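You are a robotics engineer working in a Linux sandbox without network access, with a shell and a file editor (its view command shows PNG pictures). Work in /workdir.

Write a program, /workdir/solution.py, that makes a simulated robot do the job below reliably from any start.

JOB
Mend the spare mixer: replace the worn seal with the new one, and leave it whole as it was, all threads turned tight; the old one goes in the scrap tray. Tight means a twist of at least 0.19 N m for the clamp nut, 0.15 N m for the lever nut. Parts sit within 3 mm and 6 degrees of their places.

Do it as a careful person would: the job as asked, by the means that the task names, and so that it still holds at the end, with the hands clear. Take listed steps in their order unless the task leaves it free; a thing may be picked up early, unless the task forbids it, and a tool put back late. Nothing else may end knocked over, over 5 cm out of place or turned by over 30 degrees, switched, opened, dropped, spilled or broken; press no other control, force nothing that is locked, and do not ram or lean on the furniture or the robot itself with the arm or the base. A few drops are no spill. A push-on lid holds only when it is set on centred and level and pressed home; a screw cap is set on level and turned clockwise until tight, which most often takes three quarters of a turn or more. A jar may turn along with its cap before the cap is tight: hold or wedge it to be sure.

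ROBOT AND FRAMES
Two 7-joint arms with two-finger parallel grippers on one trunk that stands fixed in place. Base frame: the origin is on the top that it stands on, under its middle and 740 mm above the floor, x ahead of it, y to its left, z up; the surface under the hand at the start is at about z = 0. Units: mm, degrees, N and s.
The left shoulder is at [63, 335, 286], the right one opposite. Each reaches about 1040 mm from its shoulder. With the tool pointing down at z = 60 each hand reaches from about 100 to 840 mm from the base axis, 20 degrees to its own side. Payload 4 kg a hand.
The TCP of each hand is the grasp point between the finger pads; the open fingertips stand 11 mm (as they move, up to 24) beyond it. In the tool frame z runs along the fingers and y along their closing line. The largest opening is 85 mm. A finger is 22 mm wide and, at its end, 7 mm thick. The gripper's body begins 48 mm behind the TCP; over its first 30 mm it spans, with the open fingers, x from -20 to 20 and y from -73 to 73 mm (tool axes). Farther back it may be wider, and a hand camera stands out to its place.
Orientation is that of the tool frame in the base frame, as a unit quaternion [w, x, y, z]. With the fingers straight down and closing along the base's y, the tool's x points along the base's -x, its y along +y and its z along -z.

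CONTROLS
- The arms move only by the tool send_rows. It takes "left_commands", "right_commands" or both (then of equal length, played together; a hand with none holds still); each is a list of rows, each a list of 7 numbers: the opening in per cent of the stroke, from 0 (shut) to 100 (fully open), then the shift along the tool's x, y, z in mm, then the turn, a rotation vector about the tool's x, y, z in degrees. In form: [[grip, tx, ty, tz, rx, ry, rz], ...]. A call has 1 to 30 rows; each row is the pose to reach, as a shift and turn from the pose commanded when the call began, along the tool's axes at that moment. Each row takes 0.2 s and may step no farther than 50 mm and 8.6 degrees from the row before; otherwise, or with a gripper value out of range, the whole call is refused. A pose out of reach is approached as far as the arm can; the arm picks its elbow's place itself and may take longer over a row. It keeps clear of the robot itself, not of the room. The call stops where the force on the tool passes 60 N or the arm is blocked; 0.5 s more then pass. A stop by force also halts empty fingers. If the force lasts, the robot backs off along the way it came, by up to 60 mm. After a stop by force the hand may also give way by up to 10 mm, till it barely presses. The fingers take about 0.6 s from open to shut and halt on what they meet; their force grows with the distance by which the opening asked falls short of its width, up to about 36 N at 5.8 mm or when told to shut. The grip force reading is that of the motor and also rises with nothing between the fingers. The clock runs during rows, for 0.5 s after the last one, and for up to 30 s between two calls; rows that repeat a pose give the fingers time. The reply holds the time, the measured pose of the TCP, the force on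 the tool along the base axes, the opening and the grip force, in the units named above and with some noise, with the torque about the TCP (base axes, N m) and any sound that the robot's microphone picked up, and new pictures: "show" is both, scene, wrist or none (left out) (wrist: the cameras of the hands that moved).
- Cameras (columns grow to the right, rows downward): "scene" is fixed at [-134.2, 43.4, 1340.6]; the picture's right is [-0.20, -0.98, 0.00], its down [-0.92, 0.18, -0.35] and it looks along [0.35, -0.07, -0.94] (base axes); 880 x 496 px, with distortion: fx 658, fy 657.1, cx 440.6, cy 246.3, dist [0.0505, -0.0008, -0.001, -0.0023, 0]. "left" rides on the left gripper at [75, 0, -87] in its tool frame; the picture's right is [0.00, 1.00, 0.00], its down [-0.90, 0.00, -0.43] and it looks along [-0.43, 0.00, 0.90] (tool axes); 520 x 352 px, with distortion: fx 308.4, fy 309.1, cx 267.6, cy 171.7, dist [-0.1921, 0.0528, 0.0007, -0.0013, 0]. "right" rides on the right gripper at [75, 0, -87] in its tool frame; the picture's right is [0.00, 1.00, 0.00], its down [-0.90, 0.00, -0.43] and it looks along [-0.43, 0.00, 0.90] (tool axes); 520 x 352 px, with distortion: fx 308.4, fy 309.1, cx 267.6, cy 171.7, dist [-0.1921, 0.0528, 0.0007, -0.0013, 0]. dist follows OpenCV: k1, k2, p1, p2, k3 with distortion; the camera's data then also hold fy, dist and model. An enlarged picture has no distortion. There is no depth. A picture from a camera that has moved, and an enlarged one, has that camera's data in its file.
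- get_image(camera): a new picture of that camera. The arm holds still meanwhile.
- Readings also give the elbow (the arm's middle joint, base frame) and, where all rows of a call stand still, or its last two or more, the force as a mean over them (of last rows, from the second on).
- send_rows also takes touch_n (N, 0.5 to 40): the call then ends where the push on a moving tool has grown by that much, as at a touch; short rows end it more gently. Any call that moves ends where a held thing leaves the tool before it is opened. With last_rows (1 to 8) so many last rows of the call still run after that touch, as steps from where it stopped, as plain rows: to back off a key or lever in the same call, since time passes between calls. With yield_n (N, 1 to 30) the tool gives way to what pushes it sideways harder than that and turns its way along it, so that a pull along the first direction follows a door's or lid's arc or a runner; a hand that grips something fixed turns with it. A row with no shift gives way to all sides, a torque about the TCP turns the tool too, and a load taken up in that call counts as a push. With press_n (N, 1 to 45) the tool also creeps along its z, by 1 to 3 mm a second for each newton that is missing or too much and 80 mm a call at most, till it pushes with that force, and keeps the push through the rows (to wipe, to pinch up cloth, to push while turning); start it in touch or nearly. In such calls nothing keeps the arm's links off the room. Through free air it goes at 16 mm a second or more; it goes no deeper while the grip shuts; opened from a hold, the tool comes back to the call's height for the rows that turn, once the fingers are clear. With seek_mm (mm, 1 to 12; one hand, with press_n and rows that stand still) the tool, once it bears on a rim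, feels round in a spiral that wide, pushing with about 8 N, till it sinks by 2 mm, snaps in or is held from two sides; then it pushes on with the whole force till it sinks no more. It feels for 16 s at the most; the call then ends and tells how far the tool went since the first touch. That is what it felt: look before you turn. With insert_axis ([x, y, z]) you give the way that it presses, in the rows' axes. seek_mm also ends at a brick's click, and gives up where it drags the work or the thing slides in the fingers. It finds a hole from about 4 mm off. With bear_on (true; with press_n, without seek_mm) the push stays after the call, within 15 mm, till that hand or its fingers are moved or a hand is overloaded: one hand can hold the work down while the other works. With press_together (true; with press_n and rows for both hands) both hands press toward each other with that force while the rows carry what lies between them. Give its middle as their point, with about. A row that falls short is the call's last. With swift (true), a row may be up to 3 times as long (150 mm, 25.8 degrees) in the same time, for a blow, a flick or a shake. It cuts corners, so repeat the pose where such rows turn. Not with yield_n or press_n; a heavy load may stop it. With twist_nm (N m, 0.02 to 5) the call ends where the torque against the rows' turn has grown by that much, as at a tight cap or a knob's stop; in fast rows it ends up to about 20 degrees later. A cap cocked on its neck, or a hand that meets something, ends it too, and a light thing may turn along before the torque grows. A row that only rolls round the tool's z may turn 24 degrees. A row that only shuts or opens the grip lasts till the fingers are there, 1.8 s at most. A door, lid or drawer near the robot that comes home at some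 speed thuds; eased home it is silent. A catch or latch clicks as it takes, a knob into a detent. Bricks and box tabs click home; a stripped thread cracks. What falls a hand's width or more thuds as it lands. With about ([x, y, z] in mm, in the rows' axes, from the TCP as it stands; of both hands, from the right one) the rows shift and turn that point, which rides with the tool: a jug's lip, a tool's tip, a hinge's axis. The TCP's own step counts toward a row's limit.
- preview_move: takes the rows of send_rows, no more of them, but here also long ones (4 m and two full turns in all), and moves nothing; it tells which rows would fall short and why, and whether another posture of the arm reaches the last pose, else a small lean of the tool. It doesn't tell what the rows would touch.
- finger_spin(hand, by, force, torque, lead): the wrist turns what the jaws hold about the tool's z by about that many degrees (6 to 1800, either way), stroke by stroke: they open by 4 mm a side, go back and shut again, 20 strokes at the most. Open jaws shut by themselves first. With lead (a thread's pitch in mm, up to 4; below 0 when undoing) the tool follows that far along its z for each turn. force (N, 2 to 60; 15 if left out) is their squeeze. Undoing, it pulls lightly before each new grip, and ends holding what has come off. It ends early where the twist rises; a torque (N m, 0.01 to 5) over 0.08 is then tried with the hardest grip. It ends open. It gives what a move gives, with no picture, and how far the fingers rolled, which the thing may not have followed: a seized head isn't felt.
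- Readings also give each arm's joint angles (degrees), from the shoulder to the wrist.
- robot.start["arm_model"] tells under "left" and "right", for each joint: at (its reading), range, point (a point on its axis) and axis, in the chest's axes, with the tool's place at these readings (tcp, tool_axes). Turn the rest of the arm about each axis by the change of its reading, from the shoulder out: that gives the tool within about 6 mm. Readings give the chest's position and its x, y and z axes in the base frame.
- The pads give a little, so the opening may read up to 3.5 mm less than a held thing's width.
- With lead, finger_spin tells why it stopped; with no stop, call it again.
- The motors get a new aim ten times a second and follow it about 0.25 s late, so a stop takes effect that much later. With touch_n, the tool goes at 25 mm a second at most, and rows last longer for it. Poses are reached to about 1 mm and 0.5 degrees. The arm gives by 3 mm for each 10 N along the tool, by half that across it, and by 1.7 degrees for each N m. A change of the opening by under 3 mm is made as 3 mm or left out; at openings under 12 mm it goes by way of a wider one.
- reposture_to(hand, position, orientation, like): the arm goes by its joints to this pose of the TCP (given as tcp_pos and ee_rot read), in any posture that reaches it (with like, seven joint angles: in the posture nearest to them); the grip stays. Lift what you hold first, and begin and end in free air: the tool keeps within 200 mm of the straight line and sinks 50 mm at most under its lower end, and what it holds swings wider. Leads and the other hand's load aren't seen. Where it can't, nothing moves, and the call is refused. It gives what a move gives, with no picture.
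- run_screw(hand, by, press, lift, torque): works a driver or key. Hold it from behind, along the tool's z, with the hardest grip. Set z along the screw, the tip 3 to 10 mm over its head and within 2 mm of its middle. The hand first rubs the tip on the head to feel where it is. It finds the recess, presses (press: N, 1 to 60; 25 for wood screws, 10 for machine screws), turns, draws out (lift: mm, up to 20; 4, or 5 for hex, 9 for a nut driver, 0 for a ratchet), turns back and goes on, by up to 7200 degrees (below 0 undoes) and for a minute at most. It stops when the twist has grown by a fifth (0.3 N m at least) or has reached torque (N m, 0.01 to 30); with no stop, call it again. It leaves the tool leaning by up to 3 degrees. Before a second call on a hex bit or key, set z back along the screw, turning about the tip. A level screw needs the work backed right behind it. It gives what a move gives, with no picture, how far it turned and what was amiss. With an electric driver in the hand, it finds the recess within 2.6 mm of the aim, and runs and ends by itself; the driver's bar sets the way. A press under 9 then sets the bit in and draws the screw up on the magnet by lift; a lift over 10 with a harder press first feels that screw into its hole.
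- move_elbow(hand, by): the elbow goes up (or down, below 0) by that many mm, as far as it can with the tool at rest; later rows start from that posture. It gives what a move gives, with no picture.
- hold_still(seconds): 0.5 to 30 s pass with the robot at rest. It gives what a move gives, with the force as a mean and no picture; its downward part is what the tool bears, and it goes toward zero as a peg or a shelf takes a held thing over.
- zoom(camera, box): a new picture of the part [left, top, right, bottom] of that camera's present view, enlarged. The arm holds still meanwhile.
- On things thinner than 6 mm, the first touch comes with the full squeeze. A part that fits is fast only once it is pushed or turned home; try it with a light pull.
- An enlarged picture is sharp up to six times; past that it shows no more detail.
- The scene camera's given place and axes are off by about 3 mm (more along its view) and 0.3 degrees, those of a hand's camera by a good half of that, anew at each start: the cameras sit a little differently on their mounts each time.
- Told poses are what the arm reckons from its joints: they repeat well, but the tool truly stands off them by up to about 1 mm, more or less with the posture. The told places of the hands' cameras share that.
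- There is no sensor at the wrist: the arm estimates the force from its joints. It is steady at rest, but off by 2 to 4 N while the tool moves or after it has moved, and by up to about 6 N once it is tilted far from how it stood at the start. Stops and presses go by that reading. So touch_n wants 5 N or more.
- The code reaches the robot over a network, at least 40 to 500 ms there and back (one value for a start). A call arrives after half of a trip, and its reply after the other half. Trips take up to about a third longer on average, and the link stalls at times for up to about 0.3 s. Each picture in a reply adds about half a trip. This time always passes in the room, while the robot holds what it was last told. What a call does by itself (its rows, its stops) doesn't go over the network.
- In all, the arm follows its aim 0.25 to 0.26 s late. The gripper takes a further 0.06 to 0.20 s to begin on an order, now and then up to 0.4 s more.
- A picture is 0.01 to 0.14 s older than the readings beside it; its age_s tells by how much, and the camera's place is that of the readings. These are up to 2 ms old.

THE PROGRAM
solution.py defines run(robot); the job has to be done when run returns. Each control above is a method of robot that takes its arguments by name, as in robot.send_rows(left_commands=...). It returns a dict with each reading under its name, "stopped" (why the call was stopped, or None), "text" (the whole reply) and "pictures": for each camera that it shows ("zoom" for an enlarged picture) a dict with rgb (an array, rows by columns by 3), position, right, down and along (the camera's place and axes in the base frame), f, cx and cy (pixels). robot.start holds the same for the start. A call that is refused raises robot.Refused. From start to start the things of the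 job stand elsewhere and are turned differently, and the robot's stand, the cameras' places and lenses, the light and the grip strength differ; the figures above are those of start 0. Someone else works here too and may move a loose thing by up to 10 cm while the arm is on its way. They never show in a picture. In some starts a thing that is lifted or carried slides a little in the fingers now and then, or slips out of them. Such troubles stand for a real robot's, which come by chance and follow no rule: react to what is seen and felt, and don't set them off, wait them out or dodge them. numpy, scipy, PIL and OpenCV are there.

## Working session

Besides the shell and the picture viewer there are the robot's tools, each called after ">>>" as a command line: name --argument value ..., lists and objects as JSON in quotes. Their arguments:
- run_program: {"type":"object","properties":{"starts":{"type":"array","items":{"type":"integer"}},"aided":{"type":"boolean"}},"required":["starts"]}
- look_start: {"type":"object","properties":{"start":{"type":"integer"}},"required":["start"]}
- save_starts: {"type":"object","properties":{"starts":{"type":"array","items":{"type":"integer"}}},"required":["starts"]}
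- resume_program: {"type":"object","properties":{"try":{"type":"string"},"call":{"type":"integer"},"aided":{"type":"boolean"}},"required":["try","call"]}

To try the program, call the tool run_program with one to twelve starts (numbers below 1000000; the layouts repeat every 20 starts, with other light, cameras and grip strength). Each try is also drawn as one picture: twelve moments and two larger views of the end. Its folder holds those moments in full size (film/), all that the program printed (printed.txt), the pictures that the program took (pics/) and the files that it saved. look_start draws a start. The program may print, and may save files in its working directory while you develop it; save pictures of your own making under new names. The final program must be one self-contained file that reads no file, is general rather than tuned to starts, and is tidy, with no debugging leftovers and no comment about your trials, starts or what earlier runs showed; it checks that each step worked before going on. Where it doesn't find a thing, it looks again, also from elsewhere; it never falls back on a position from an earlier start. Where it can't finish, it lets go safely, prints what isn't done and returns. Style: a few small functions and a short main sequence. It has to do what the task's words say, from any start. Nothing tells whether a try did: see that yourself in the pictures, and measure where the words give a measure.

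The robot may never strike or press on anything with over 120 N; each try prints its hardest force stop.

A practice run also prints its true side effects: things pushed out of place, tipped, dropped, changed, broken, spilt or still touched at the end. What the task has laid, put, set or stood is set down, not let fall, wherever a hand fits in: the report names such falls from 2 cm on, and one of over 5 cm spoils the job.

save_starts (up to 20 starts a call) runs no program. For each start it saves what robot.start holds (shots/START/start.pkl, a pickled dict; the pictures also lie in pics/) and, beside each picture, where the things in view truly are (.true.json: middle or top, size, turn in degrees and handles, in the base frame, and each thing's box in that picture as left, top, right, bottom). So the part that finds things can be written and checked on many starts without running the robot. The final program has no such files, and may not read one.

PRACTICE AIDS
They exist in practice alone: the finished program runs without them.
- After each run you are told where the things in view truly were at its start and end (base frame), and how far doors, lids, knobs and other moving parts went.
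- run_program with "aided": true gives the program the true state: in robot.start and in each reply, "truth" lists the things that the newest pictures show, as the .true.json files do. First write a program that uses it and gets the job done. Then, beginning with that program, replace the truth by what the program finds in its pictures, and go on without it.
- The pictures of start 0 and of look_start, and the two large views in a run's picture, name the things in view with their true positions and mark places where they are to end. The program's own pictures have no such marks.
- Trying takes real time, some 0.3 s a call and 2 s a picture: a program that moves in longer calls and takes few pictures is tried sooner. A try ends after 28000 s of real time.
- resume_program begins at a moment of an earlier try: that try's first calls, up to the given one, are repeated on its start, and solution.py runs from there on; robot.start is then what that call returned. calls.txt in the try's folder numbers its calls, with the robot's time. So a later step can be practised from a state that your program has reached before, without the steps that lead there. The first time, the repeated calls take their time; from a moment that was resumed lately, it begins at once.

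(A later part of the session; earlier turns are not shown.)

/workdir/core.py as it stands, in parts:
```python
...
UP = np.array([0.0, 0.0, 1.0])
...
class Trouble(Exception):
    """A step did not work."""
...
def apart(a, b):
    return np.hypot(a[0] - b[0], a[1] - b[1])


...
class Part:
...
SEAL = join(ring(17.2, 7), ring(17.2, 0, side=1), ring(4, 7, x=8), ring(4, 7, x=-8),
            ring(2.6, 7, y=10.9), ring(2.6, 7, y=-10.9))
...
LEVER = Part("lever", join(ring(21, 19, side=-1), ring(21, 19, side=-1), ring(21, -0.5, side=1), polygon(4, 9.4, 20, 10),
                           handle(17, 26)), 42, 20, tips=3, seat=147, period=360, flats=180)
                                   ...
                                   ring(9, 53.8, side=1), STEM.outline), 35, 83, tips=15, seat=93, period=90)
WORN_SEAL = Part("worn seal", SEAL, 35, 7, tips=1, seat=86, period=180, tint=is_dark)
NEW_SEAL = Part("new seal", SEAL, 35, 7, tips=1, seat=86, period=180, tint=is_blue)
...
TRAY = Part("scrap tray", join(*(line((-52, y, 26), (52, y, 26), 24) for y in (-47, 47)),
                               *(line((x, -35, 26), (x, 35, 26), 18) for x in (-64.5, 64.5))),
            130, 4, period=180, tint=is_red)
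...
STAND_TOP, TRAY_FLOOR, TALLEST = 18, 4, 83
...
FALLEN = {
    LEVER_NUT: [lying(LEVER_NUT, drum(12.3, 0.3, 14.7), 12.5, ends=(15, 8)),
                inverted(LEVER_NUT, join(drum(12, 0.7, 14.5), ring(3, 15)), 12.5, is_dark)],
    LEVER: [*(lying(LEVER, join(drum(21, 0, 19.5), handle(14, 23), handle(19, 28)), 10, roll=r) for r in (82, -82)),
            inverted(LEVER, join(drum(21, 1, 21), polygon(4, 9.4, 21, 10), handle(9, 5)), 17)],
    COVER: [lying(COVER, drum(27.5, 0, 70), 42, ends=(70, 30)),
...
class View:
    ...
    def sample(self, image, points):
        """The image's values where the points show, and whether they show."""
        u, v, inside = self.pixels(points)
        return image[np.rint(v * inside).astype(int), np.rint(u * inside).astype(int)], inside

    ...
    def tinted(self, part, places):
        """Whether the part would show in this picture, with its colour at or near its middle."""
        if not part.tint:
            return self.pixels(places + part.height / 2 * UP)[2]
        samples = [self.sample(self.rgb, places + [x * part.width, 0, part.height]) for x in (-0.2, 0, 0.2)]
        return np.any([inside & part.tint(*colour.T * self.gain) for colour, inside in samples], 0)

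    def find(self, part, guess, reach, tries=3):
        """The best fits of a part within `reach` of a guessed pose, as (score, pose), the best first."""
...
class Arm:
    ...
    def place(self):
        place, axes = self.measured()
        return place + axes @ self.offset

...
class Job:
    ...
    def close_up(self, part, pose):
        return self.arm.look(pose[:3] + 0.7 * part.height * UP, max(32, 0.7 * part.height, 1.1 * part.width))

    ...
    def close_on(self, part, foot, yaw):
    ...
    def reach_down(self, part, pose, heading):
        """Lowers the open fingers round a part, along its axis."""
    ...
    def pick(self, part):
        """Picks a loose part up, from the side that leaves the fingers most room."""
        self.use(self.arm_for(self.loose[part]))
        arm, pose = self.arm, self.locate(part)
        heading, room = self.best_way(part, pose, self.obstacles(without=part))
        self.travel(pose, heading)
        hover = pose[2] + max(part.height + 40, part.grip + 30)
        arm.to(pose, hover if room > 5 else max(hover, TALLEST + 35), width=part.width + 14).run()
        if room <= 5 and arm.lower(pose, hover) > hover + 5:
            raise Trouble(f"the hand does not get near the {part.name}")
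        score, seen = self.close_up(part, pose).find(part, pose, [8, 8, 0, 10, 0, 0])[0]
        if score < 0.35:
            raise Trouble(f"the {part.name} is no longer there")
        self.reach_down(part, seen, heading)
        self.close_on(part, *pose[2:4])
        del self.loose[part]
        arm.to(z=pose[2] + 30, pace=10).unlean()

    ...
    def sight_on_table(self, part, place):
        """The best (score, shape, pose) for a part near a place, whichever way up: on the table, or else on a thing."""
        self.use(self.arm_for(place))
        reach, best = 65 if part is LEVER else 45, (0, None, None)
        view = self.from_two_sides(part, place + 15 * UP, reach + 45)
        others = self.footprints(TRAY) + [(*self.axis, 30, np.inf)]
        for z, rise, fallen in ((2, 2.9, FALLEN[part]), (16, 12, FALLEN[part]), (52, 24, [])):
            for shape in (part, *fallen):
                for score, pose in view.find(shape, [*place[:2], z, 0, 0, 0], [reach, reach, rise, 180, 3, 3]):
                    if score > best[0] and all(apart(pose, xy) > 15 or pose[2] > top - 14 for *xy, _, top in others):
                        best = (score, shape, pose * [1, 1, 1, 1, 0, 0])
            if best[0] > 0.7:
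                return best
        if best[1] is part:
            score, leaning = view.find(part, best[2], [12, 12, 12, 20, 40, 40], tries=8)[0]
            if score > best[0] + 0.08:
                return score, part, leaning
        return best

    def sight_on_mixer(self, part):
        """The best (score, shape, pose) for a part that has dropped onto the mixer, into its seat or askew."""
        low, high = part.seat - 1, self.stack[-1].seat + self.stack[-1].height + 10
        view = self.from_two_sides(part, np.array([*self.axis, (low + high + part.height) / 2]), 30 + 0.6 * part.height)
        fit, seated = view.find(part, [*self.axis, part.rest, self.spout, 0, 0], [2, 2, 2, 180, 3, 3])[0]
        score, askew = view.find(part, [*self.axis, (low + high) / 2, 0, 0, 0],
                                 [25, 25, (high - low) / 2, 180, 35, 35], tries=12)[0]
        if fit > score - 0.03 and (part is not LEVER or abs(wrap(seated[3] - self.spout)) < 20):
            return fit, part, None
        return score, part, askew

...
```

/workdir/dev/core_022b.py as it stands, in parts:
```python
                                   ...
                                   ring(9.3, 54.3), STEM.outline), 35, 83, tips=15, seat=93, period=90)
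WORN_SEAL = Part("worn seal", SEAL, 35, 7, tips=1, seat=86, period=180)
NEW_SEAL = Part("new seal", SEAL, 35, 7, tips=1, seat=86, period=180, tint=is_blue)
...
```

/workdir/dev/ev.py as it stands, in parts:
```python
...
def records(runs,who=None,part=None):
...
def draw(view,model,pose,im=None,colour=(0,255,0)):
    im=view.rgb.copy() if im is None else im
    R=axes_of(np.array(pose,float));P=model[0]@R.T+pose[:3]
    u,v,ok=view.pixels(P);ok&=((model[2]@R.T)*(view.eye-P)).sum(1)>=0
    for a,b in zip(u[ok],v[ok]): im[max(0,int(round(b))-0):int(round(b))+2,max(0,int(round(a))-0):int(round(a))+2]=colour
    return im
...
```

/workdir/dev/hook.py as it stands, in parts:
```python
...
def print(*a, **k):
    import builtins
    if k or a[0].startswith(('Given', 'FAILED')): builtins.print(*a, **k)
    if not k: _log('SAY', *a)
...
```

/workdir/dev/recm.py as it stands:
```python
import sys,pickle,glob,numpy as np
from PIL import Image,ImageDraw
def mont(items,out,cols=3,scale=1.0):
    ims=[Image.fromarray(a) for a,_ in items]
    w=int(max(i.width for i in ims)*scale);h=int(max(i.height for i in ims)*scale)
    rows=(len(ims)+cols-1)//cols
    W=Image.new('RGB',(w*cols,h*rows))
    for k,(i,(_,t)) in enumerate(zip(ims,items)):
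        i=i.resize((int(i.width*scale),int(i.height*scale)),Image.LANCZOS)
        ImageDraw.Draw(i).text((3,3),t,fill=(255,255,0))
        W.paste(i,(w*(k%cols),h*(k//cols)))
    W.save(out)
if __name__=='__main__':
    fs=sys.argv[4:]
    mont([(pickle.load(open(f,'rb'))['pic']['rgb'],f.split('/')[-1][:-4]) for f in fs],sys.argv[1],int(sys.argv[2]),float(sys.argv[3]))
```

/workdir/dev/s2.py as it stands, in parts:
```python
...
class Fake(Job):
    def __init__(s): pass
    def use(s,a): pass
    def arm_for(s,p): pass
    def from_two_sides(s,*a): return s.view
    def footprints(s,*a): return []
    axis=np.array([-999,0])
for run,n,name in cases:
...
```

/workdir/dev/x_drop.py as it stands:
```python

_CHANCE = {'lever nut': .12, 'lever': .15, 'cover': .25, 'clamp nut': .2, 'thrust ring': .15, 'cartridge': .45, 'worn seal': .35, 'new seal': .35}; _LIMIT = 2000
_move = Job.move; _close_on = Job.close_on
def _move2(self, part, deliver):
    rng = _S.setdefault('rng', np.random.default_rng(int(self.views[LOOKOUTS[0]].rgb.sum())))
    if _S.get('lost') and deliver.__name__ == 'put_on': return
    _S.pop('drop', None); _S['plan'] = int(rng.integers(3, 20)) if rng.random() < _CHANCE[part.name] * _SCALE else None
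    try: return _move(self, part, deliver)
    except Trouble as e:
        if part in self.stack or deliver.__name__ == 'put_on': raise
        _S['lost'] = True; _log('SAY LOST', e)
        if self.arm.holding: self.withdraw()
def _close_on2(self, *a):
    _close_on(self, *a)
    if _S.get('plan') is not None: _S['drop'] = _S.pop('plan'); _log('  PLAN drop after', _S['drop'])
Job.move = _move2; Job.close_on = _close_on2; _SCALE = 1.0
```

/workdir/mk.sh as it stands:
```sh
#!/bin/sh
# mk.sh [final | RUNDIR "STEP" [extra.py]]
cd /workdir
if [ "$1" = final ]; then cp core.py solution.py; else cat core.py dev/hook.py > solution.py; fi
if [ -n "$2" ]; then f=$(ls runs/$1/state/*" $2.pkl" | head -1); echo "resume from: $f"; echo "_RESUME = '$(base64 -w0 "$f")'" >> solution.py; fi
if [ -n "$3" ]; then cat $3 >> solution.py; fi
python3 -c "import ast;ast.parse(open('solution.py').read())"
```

View /tmp/m.png

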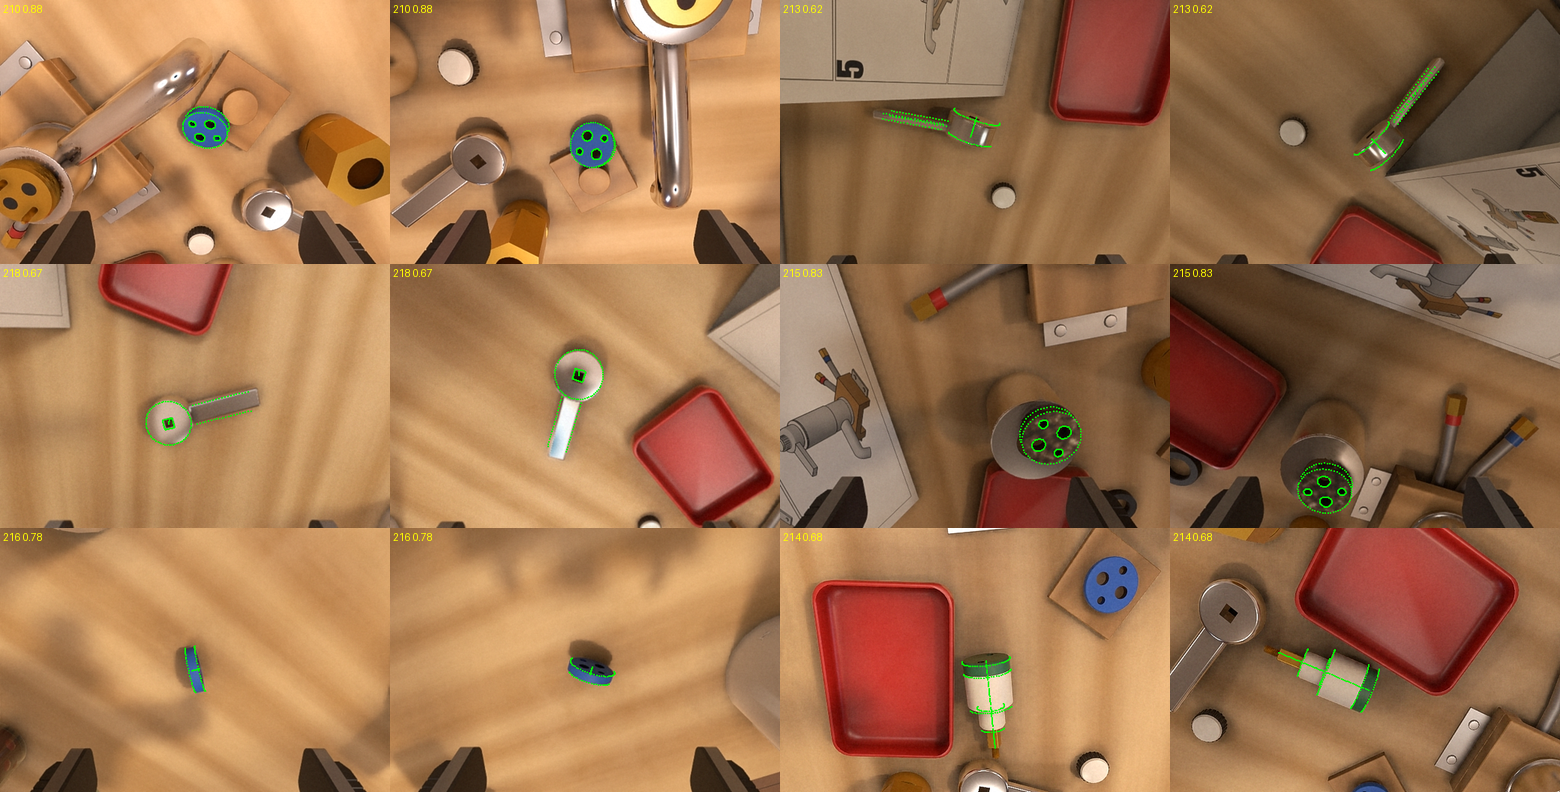

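```bash
cd /workdir/dev && cat > s3.py <<'E'
from ev import *
import collections
bad=[];n=collections.Counter();gs=collections.defaultdict(list)
for k in records('023,024,025,026,027',part=['worn seal']):
    if k['shape'] or k['fits'][0][0]<0.35: continue
    v=k['view'];pose=k['fits'][0][1]
    ok=v.tinted(WORN_SEAL,pose[:3]);n[k['who'],bool(ok)]+=1
    g=min((v.sample(v.rgb,pose[:3]+[x*35,0,7])[0]*v.gain)[1] for x in(-.2,0,.2));gs[k['who']].append(round(g))
    if not ok: bad.append((draw(v,SEAL,pose),k['id']+' '+k['who']))
print(n)
for w in gs: print(w,sorted(gs[w])[-12:])
if bad: mont(bad[:12],'/tmp/m.png',4,0.6)
E
python3 s3.py
```

```text
Counter({('measure_hold', False): 65, ('measure_hold', True): 50, ('inspect', True): 41, ('spot', True): 33, ('spot', False): 17, ('calibrate', True): 6, ('pick', True): 4, ('pick', False): 1})
inspect [49, 50, 50, 51, 52, 53, 54, 54, 56, 59, 59, 61]
measure_hold [119, 120, 121, 123, 124, 126, 128, 128, 130, 133, 133, 135]
spot [117, 120, 121, 123, 126, 126, 131, 132, 137, 139, 145, 154]
pick [49, 50, 51, 61, 106]
calibrate [1, 2, 5, 5, 8, 15]
```

View /tmp/m.png

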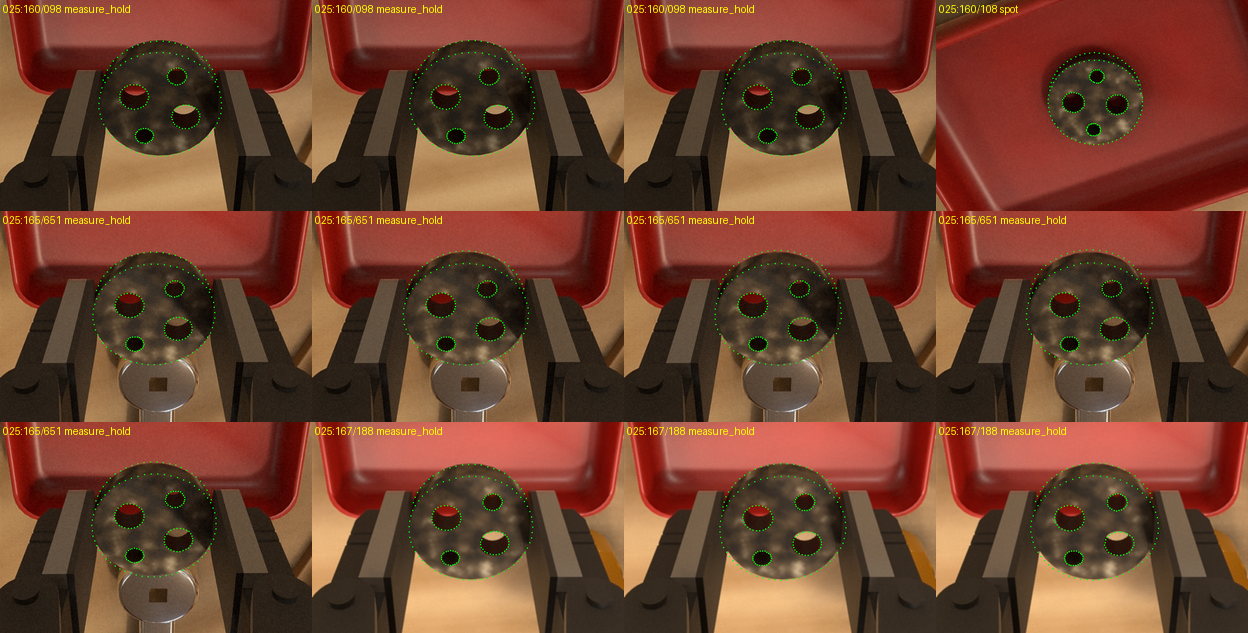

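```bash
cd /workdir/dev && cat > s3.py <<'E'
from ev import *
import collections
gs=collections.defaultdict(list);seen=set()
for k in records('023,024,025,026,027',part=['worn seal',"seal's seat",'new seal']):
    if k['shape'] or k['fits'][0][0]<0.45 or k['id'] in seen: continue
    seen.add(k['id'])
    v=k['view'];pose=k['fits'][0][1];h=10 if k['part']=="seal's seat" else 7
    cs=np.array([v.sample(v.rgb,pose[:3]+[x*35,0,h])[0]*v.gain for x in(-.2,0,.2)])
    r=(cs[:,0]/(cs[:,2]+15)).min();gs[k['part'],k['who']].append(round(float(r),2))
for w in gs: s=sorted(gs[w]);print(w,len(s),s[:6],s[-6:])
E
python3 s3.py; grep -n "def identify" -A22 core_027.py | head -60
```

```text
('new seal', 'spot') 115 [0.0, 0.0, 0.0, 0.0, 0.04, 0.07] [1.22, 1.23, 1.24, 1.27, 1.6, 1.65]
('worn seal', 'inspect') 41 [0.08, 0.09, 0.12, 0.2, 0.2, 0.22] [1.1, 1.1, 1.1, 1.11, 1.11, 1.28]
('worn seal', 'measure_hold') 23 [1.08, 1.15, 1.16, 1.19, 1.28, 1.28] [1.42, 1.44, 1.46, 1.47, 1.49, 1.53]
('worn seal', 'spot') 50 [1.09, 1.09, 1.09, 1.11, 1.14, 1.14] [1.48, 1.5, 1.51, 1.53, 1.55, 1.58]
('new seal', 'pick') 14 [0.36, 0.37, 0.37, 0.38, 0.38, 0.4] [0.41, 0.41, 0.41, 0.42, 0.44, 0.49]
('new seal', 'measure_hold') 13 [0.31, 0.31, 0.33, 0.35, 0.37, 0.37] [0.44, 0.5, 0.5, 0.51, 0.53, 0.55]
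("seal's seat", 'put_on') 12 [0.79, 0.87, 0.89, 0.91, 0.92, 0.93] [0.94, 0.94, 0.96, 0.97, 1.01, 1.08]
('new seal', 'inspect') 12 [0.0, 0.08, 0.14, 0.15, 0.19, 0.21] [0.22, 0.22, 0.23, 0.27, 0.3, 0.32]
('new seal', 'put_on') 12 [0.35, 0.35, 0.36, 0.36, 0.37, 0.38] [0.38, 0.38, 0.38, 0.39, 0.4, 0.4]
("seal's seat", 'calibrate') 9 [0.88, 0.9, 0.91, 0.93, 0.94, 0.98] [0.93, 0.94, 0.98, 1.02, 1.04, 1.06]
('worn seal', 'pick') 5 [1.04, 1.09, 1.11, 1.19, 1.3] [1.04, 1.09, 1.11, 1.19, 1.3]
('worn seal', 'calibrate') 6 [0.17, 0.27, 0.34, 0.45, 0.62, 0.74] [0.17, 0.27, 0.34, 0.45, 0.62, 0.74]
969:    def identify(self, part, place):
970-        """Notes a part that is near a place on the table, whichever way up, and gives its shape."""
971-        self.use(self.arm_for(place))
972-        reach = 65 if part is LEVER else 45
973-        view = self.from_two_sides(part, place + 15 * UP, reach + 45)
974-        for z, rise in ((2, 2.9), (16, 12)):
975-            fits = [(*fit, shape) for shape in (part, *FALLEN.get(part, ()))
976-                    for fit in view.find(shape, [*place[:2], z, 0, 0, 0], [reach, reach, rise, 180, 3, 3])
977-                    if all(apart(fit[1], other) > 15 for other in self.footprints(TRAY))]
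978-            score, pose, shape = max(fits, key=lambda fit: fit[0], default=(0, None, None))
979-            if score > 0.45:
980-                self.loose[shape] = pose * [1, 1, 1, 1, 0, 0]
981-                return shape
982-
983:    def identify_on_mixer(self, part, least):
984-        """Notes a part that has dropped onto the mixer, into its place or askew."""
985-        low, high = part.seat - 1, self.stack[-1].seat + self.stack[-1].height + 10
986-        view = self.from_two_sides(part, np.array([*self.axis, (low + high + part.height) / 2]), 30 + 0.6 * part.height)
987-        seated = view.find(part, [*self.axis, part.rest, self.spout, 0, 0], [2, 2, 2, 180, 3, 3])[0]
988-        askew = view.find(part, [*self.axis, (low + high) / 2, 0, 0, 0], [25, 25, (high - low) / 2, 180, 35, 35], tries=12)[0]
989-        if max(seated[0], askew[0]) < least:
990-            return None
991-        if seated[0] > askew[0] - 0.03 and (part is not LEVER or abs(wrap(seated[1][3] - self.spout)) < 20):
992-            self.stack.append(part)
993-        else:
994-            self.loose[part] = askew[1]
995-        return part
996-
997-    def erect(self, part, shape):
998-        """Carries a fallen part to a free place and stands it up there. Gives that place."""
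999-        self.pick(shape)
1000-        self.park(shape)
1001-        place, lying_shape = self.loose.pop(shape)[:3], FALLEN[part][0]
1002-        leans = LEANS if shape is not lying_shape or abs(self.held_yaw) > 90 else LEANS[::-1]
1003-        if shape is not lying_shape:
1004-            self.tip(shape, place, leans)
1005-            place = place + (part.height - 2 * shape.pivot[0]) * unit(self.arm.heading)
```

```bash
cd /workdir && grep -h "FIND.* identify " runs/025*/log.txt runs/027*/log.txt | grep -E "\[0\.[6-9]" | grep -E "tilt=(0|1|179|180)" | sed -e 's/  */ /g' | cut -c1-150 | head -40; grep -h "CAL" runs/026*/log.txt runs/027*/log.txt | head -24
```

```text
 FIND 365 identify clamp nut [0.73, 0.73, 0.73] [550.4 248.8 1.5 -1.5 -0.2 -0.7] err=[ 1.4 -1.2 1.5] -0.5 tilt=0.0 0.7s
 FIND 131 identify cover [0.78, 0.78, 0.78] [468.3 329.6 2.4 0. -0.7 0.5] err=[-1.7 -0.4 2.4] 0.0 tilt=0.0 0.6s
 FIND 107 identify cover [0.78, 0.78, 0.77] [237.1 -6.3 2.3 -0. 0. 0.6] err=[0.1 0.7 2.3] 0.0 tilt=0.0 0.8s
 FIND 275 identify cartridge [0.65, 0.64, 0.64] [543.7 347. 4.4 -9.5 0.2 0.2] err=[ 0.7 -0. 3.9] 1.5 tilt=0.0 3.4s
 FIND 421 identify worn seal [0.81, 0.53, 0.52] [446.1 102.1 2.7 36.2 0.5 0.4] err=[ 1.1 -0.9 2.2] 1.2 tilt=0.0 1.7s
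 FIND 216 identify worn seal [0.89, 0.89, 0.88] [278.2 61.4 20.8 -36.6 0.3 -1.1] err=[-146.8 66.4 -48.7] -56.6 tilt=0.0 18.4s
 FIND 309 identify worn seal [0.89, 0.89, 0.88] [278.2 61.2 20.8 -37.1 0.1 -1.7] err=[-146.8 66.2 -48.7] -57.1 tilt=0.0 7.4s
 FIND 394 identify worn seal [0.88, 0.88, 0.88] [278.4 60.9 21. -36.8 -1.2 -1.8] err=[-146.6 65.9 -48.5] -56.8 tilt=0.0 10.7s
 FIND 483 identify worn seal [0.89, 0.89, 0.89] [278.4 61. 20.9 -35.2 -0.7 -1.5] err=[-146.6 66. -48.6] -55.2 tilt=0.0 5.6s
 FIND 576 identify worn seal [0.88, 0.88, 0.48] [278.5 61.5 20.6 -37. 0.8 -2.2] err=[-146.5 66.5 -48.9] -57.0 tilt=0.0 5.3s
 FIND 200 identify cartridge [0.69, 0.69, 0.68] [511.2 460.8 2.9 -53.1 -0.6 0.4] err=[0.2 0.8 2.4] 1.9 tilt=0.0 7.5s
 FIND 338 identify lever [0.77, 0.77, 0.62] [471.9 331.7 -0.9 171.2 -1.7 1.6] err=[-0.3 -1.6 -0.9] -0.8 tilt=0.0 16.4s
 FIND 88 identify lever [0.7, 0.69, 0.55] [312. -97.2 3.3 118.5 2.4 -2.9] err=[1.7 1.1 3.3] -0.5 tilt=0.0 7.0s
  CAL left [ 280.2 -120.5] [-1.5 -0.7  0.2]
  CAL left [278.9 -18.5] [-0.1 -0.3 -2.3]
  CAL right [278.6 -20.4] [-2.7  1.7  1.3]
  CAL left [327.9 -18.6] [ 0.8 -0.2  1.6]
  CAL right [328.7 -20.4] [-0.4  1.1 -1.1]
  CAL left [ 279.  -118.9] [-2.7 -0.  -1.5]
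  CAL left [ 279.4 -119.1] [-0.3 -1.2  0.7]
  CAL left [ 377.7 -120.1] [-0.3 -1.3 -2.2]
  CAL left [328.6 -71. ] [-2.6  1.1 -3.6]
  CAL left [ 378.5 -120.4] [-2.5  2.1  1.9]
  CAL left [ 228.4 -118.9] [ 0.   1.2 -1.8]
  CAL left [ 378.6 -118.4] [-0.8 -0.5 -0.1]
  CAL left [ 379.2 -218.2] [-2.8  1.   0. ]
  CAL left [ 277.3 -119.4] [-0.7 -0.1 -1.4]
  CAL right [ 279.4 -119.7] [ 0.7 -1.6  1.5]
  CAL left [ 378.6 -118.6] [-1.6 -1.1  1.9]
  CAL right [ 379.2 -119.1] [ 1.3 -1.1  1.4]
  CAL left [280.6 -69.1] [-2.4 -0.2 -1.8]
  CAL left [380. -70.] [ 0.7 -1.9  1.2]
  CAL left [ 377.4 -120.4] [ 0.4 -1.6  2.2]
  CAL left [379.3 -18.9] [ 1.2  0.6 -1.3]
  CAL right [377.9 -20.4] [0.9 1.1 1. ]
  CAL left [279.  -20.9] [-2.3  1.5 -1.3]
  CAL left [280. -71.] [-1.6 -0.7 -1.4]
```

```bash
cd /workdir && python3 - <<'E'
s=open('core.py').read()
s=s.replace('''WORN_SEAL = Part("worn seal", SEAL, 35, 7, tips=1, seat=86, period=180, tint=is_dark)''','''WORN_SEAL = Part("worn seal", SEAL, 35, 7, tips=1, seat=86, period=180)''')
old=s[s.index("        reach, best = 65 if part is LEVER else 45, (0, None, None)"):s.index("    def sight_on_mixer")]
new='''        reach, best = 65 if part is LEVER else 45, (0, None, None)
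        view = self.from_two_sides(part, place + 15 * UP, reach + 45)
        others = self.footprints(TRAY) + [(*self.axis, 30, np.inf)]
        for z, rise, fallen in ((4, 2.9, FALLEN[part]), (18, 12, FALLEN[part]), (54, 24, [])):
            for shape in (part, *fallen):
                for score, pose in view.find(shape, [*place[:2], z, 0, 0, 0], [reach, reach, rise, 180, 3, 3]):
                    if score > best[0] and all(apart(pose, xy) > 15 or pose[2] > top - 11 for *xy, _, top in others):
                        best = (score, shape, self.grounded(pose))
            if best[0] > 0.7:
                return best
        if best[1] is part:
            score, leaning = view.find(part, best[2], [12, 12, 12, 20, 40, 40], tries=8)[0]
            if score > best[0] + 0.08 and abs(leaning[4:]).max() > 5:
                return score, part, leaning
        return best

    def grounded(self, pose):
        """The pose without its lean, and on the table or the tray's floor if it is near that."""
        floor = TRAY_FLOOR if apart(pose, self.loose[TRAY]) < 55 else 0
        return np.array([*pose[:2], floor if pose[2] < floor + 7 else pose[2], pose[3], 0, 0])

'''
s=s.replace(old,new)
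open('core.py','w').write(s)
E
cd dev && sed -i 's/    axis=np.array(\[-999,0\])/    axis=np.array([-999,0]);loose={TRAY:np.array([999,999.])}/' s2.py && python3 s2.py 0 2 3 4 | grep -v "^   "
```

```text
027_start210 new seal 0.88 0 [ 280.5 -170.4   11.6   20.9   -9.5   24.8] true [ 282.  -172.     8.5  203.   155. ] 10.2
027_start218 lever 0.67 3 [ 357.4  222.     0.  -162.8    0.     0. ] true [291.1 201.6  -5.  378.  174. ] 56.7
027_start215 worn seal 0.69 0 [425.   -6.   73.2  20.7   0.    0. ] true [425.   -5.   69.5 200.    0. ] 20.2
027_start216 new seal 0.79 1 [ 125.3 -186.6    0.   141.     0.     0. ] true [ 125.  -187.    13.5  141.    90. ] 1.1
```

```bash
cd /workdir && python3 - <<'E'
s=open('core.py').read()
s=s.replace('''            if score > best[0] + 0.08 and abs(leaning[4:]).max() > 5:
                return score, part, leaning
        return best

    def grounded(self, pose):
        """The pose without its lean, and on the table or the tray's floor if it is near that."""
        floor = TRAY_FLOOR if apart(pose, self.loose[TRAY]) < 55 else 0
''','''            if score > best[0] + 0.08:
                return score, part, self.settled(leaning)
        return best

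    def settled(self, pose):
        """Sets a pose that hardly leans level, and onto the table or the tray's floor where it is near that."""
        if abs(pose[4:]).max() > 5:
            return pose
        floor = TRAY_FLOOR if apart(pose, self.loose[TRAY]) < 55 else 0
''').replace("self.grounded(pose)","self.settled(pose)")
s=s.replace('''        score, seen = self.close_up(part, pose).find(part, pose, [8, 8, 0, 10, 0, 0])[0]
        if score < 0.35:
            raise Trouble(f"the {part.name} is no longer there")
        self.reach_down(part, seen, heading)
        self.close_on(part, *pose[2:4])
''','''        rise = 0 if pose[2] in (0, TRAY_FLOOR, STAND_TOP) else 5
        score, pose = self.close_up(part, pose).find(part, pose, [8, 8, rise, 10, 0, 0])[0]
        if score < 0.35:
            raise Trouble(f"the {part.name} is no longer there")
        self.reach_down(part, pose, heading)
        self.close_on(part, *pose[2:4])
''')
open('core.py','w').write(s)
E
sed -i 's/_SCALE = 1.0/_SCALE = 0.8/' dev/x_drop.py
./mk.sh "" "" dev/x_drop.py && cd dev && for s in 1 2 3; do python3 mock.py $s; grep -E "FAILED|Error" /tmp/mock/log.txt; grep ^END /tmp/mock/log.txt | cut -c1-12; done; grep "FIND.* pick" /tmp/mock/log.txt | head -3; cd ..; cp core.py dev/core_028.py
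```

```text
END 625.4 {'
END 639.2 {'
END 680.0 {'
  FIND 175 pick cartridge [0.8] [ 279.  -120.    97.5    0.    19.1  -32.9]  0.0s
  FIND 215 pick new seal [0.8] [215.  46.  18. 180.   0.   0.]  0.0s
  FIND 234 pick cartridge [0.8] [269.9  -0.    0.  121.9   0.    0. ]  0.0s
```

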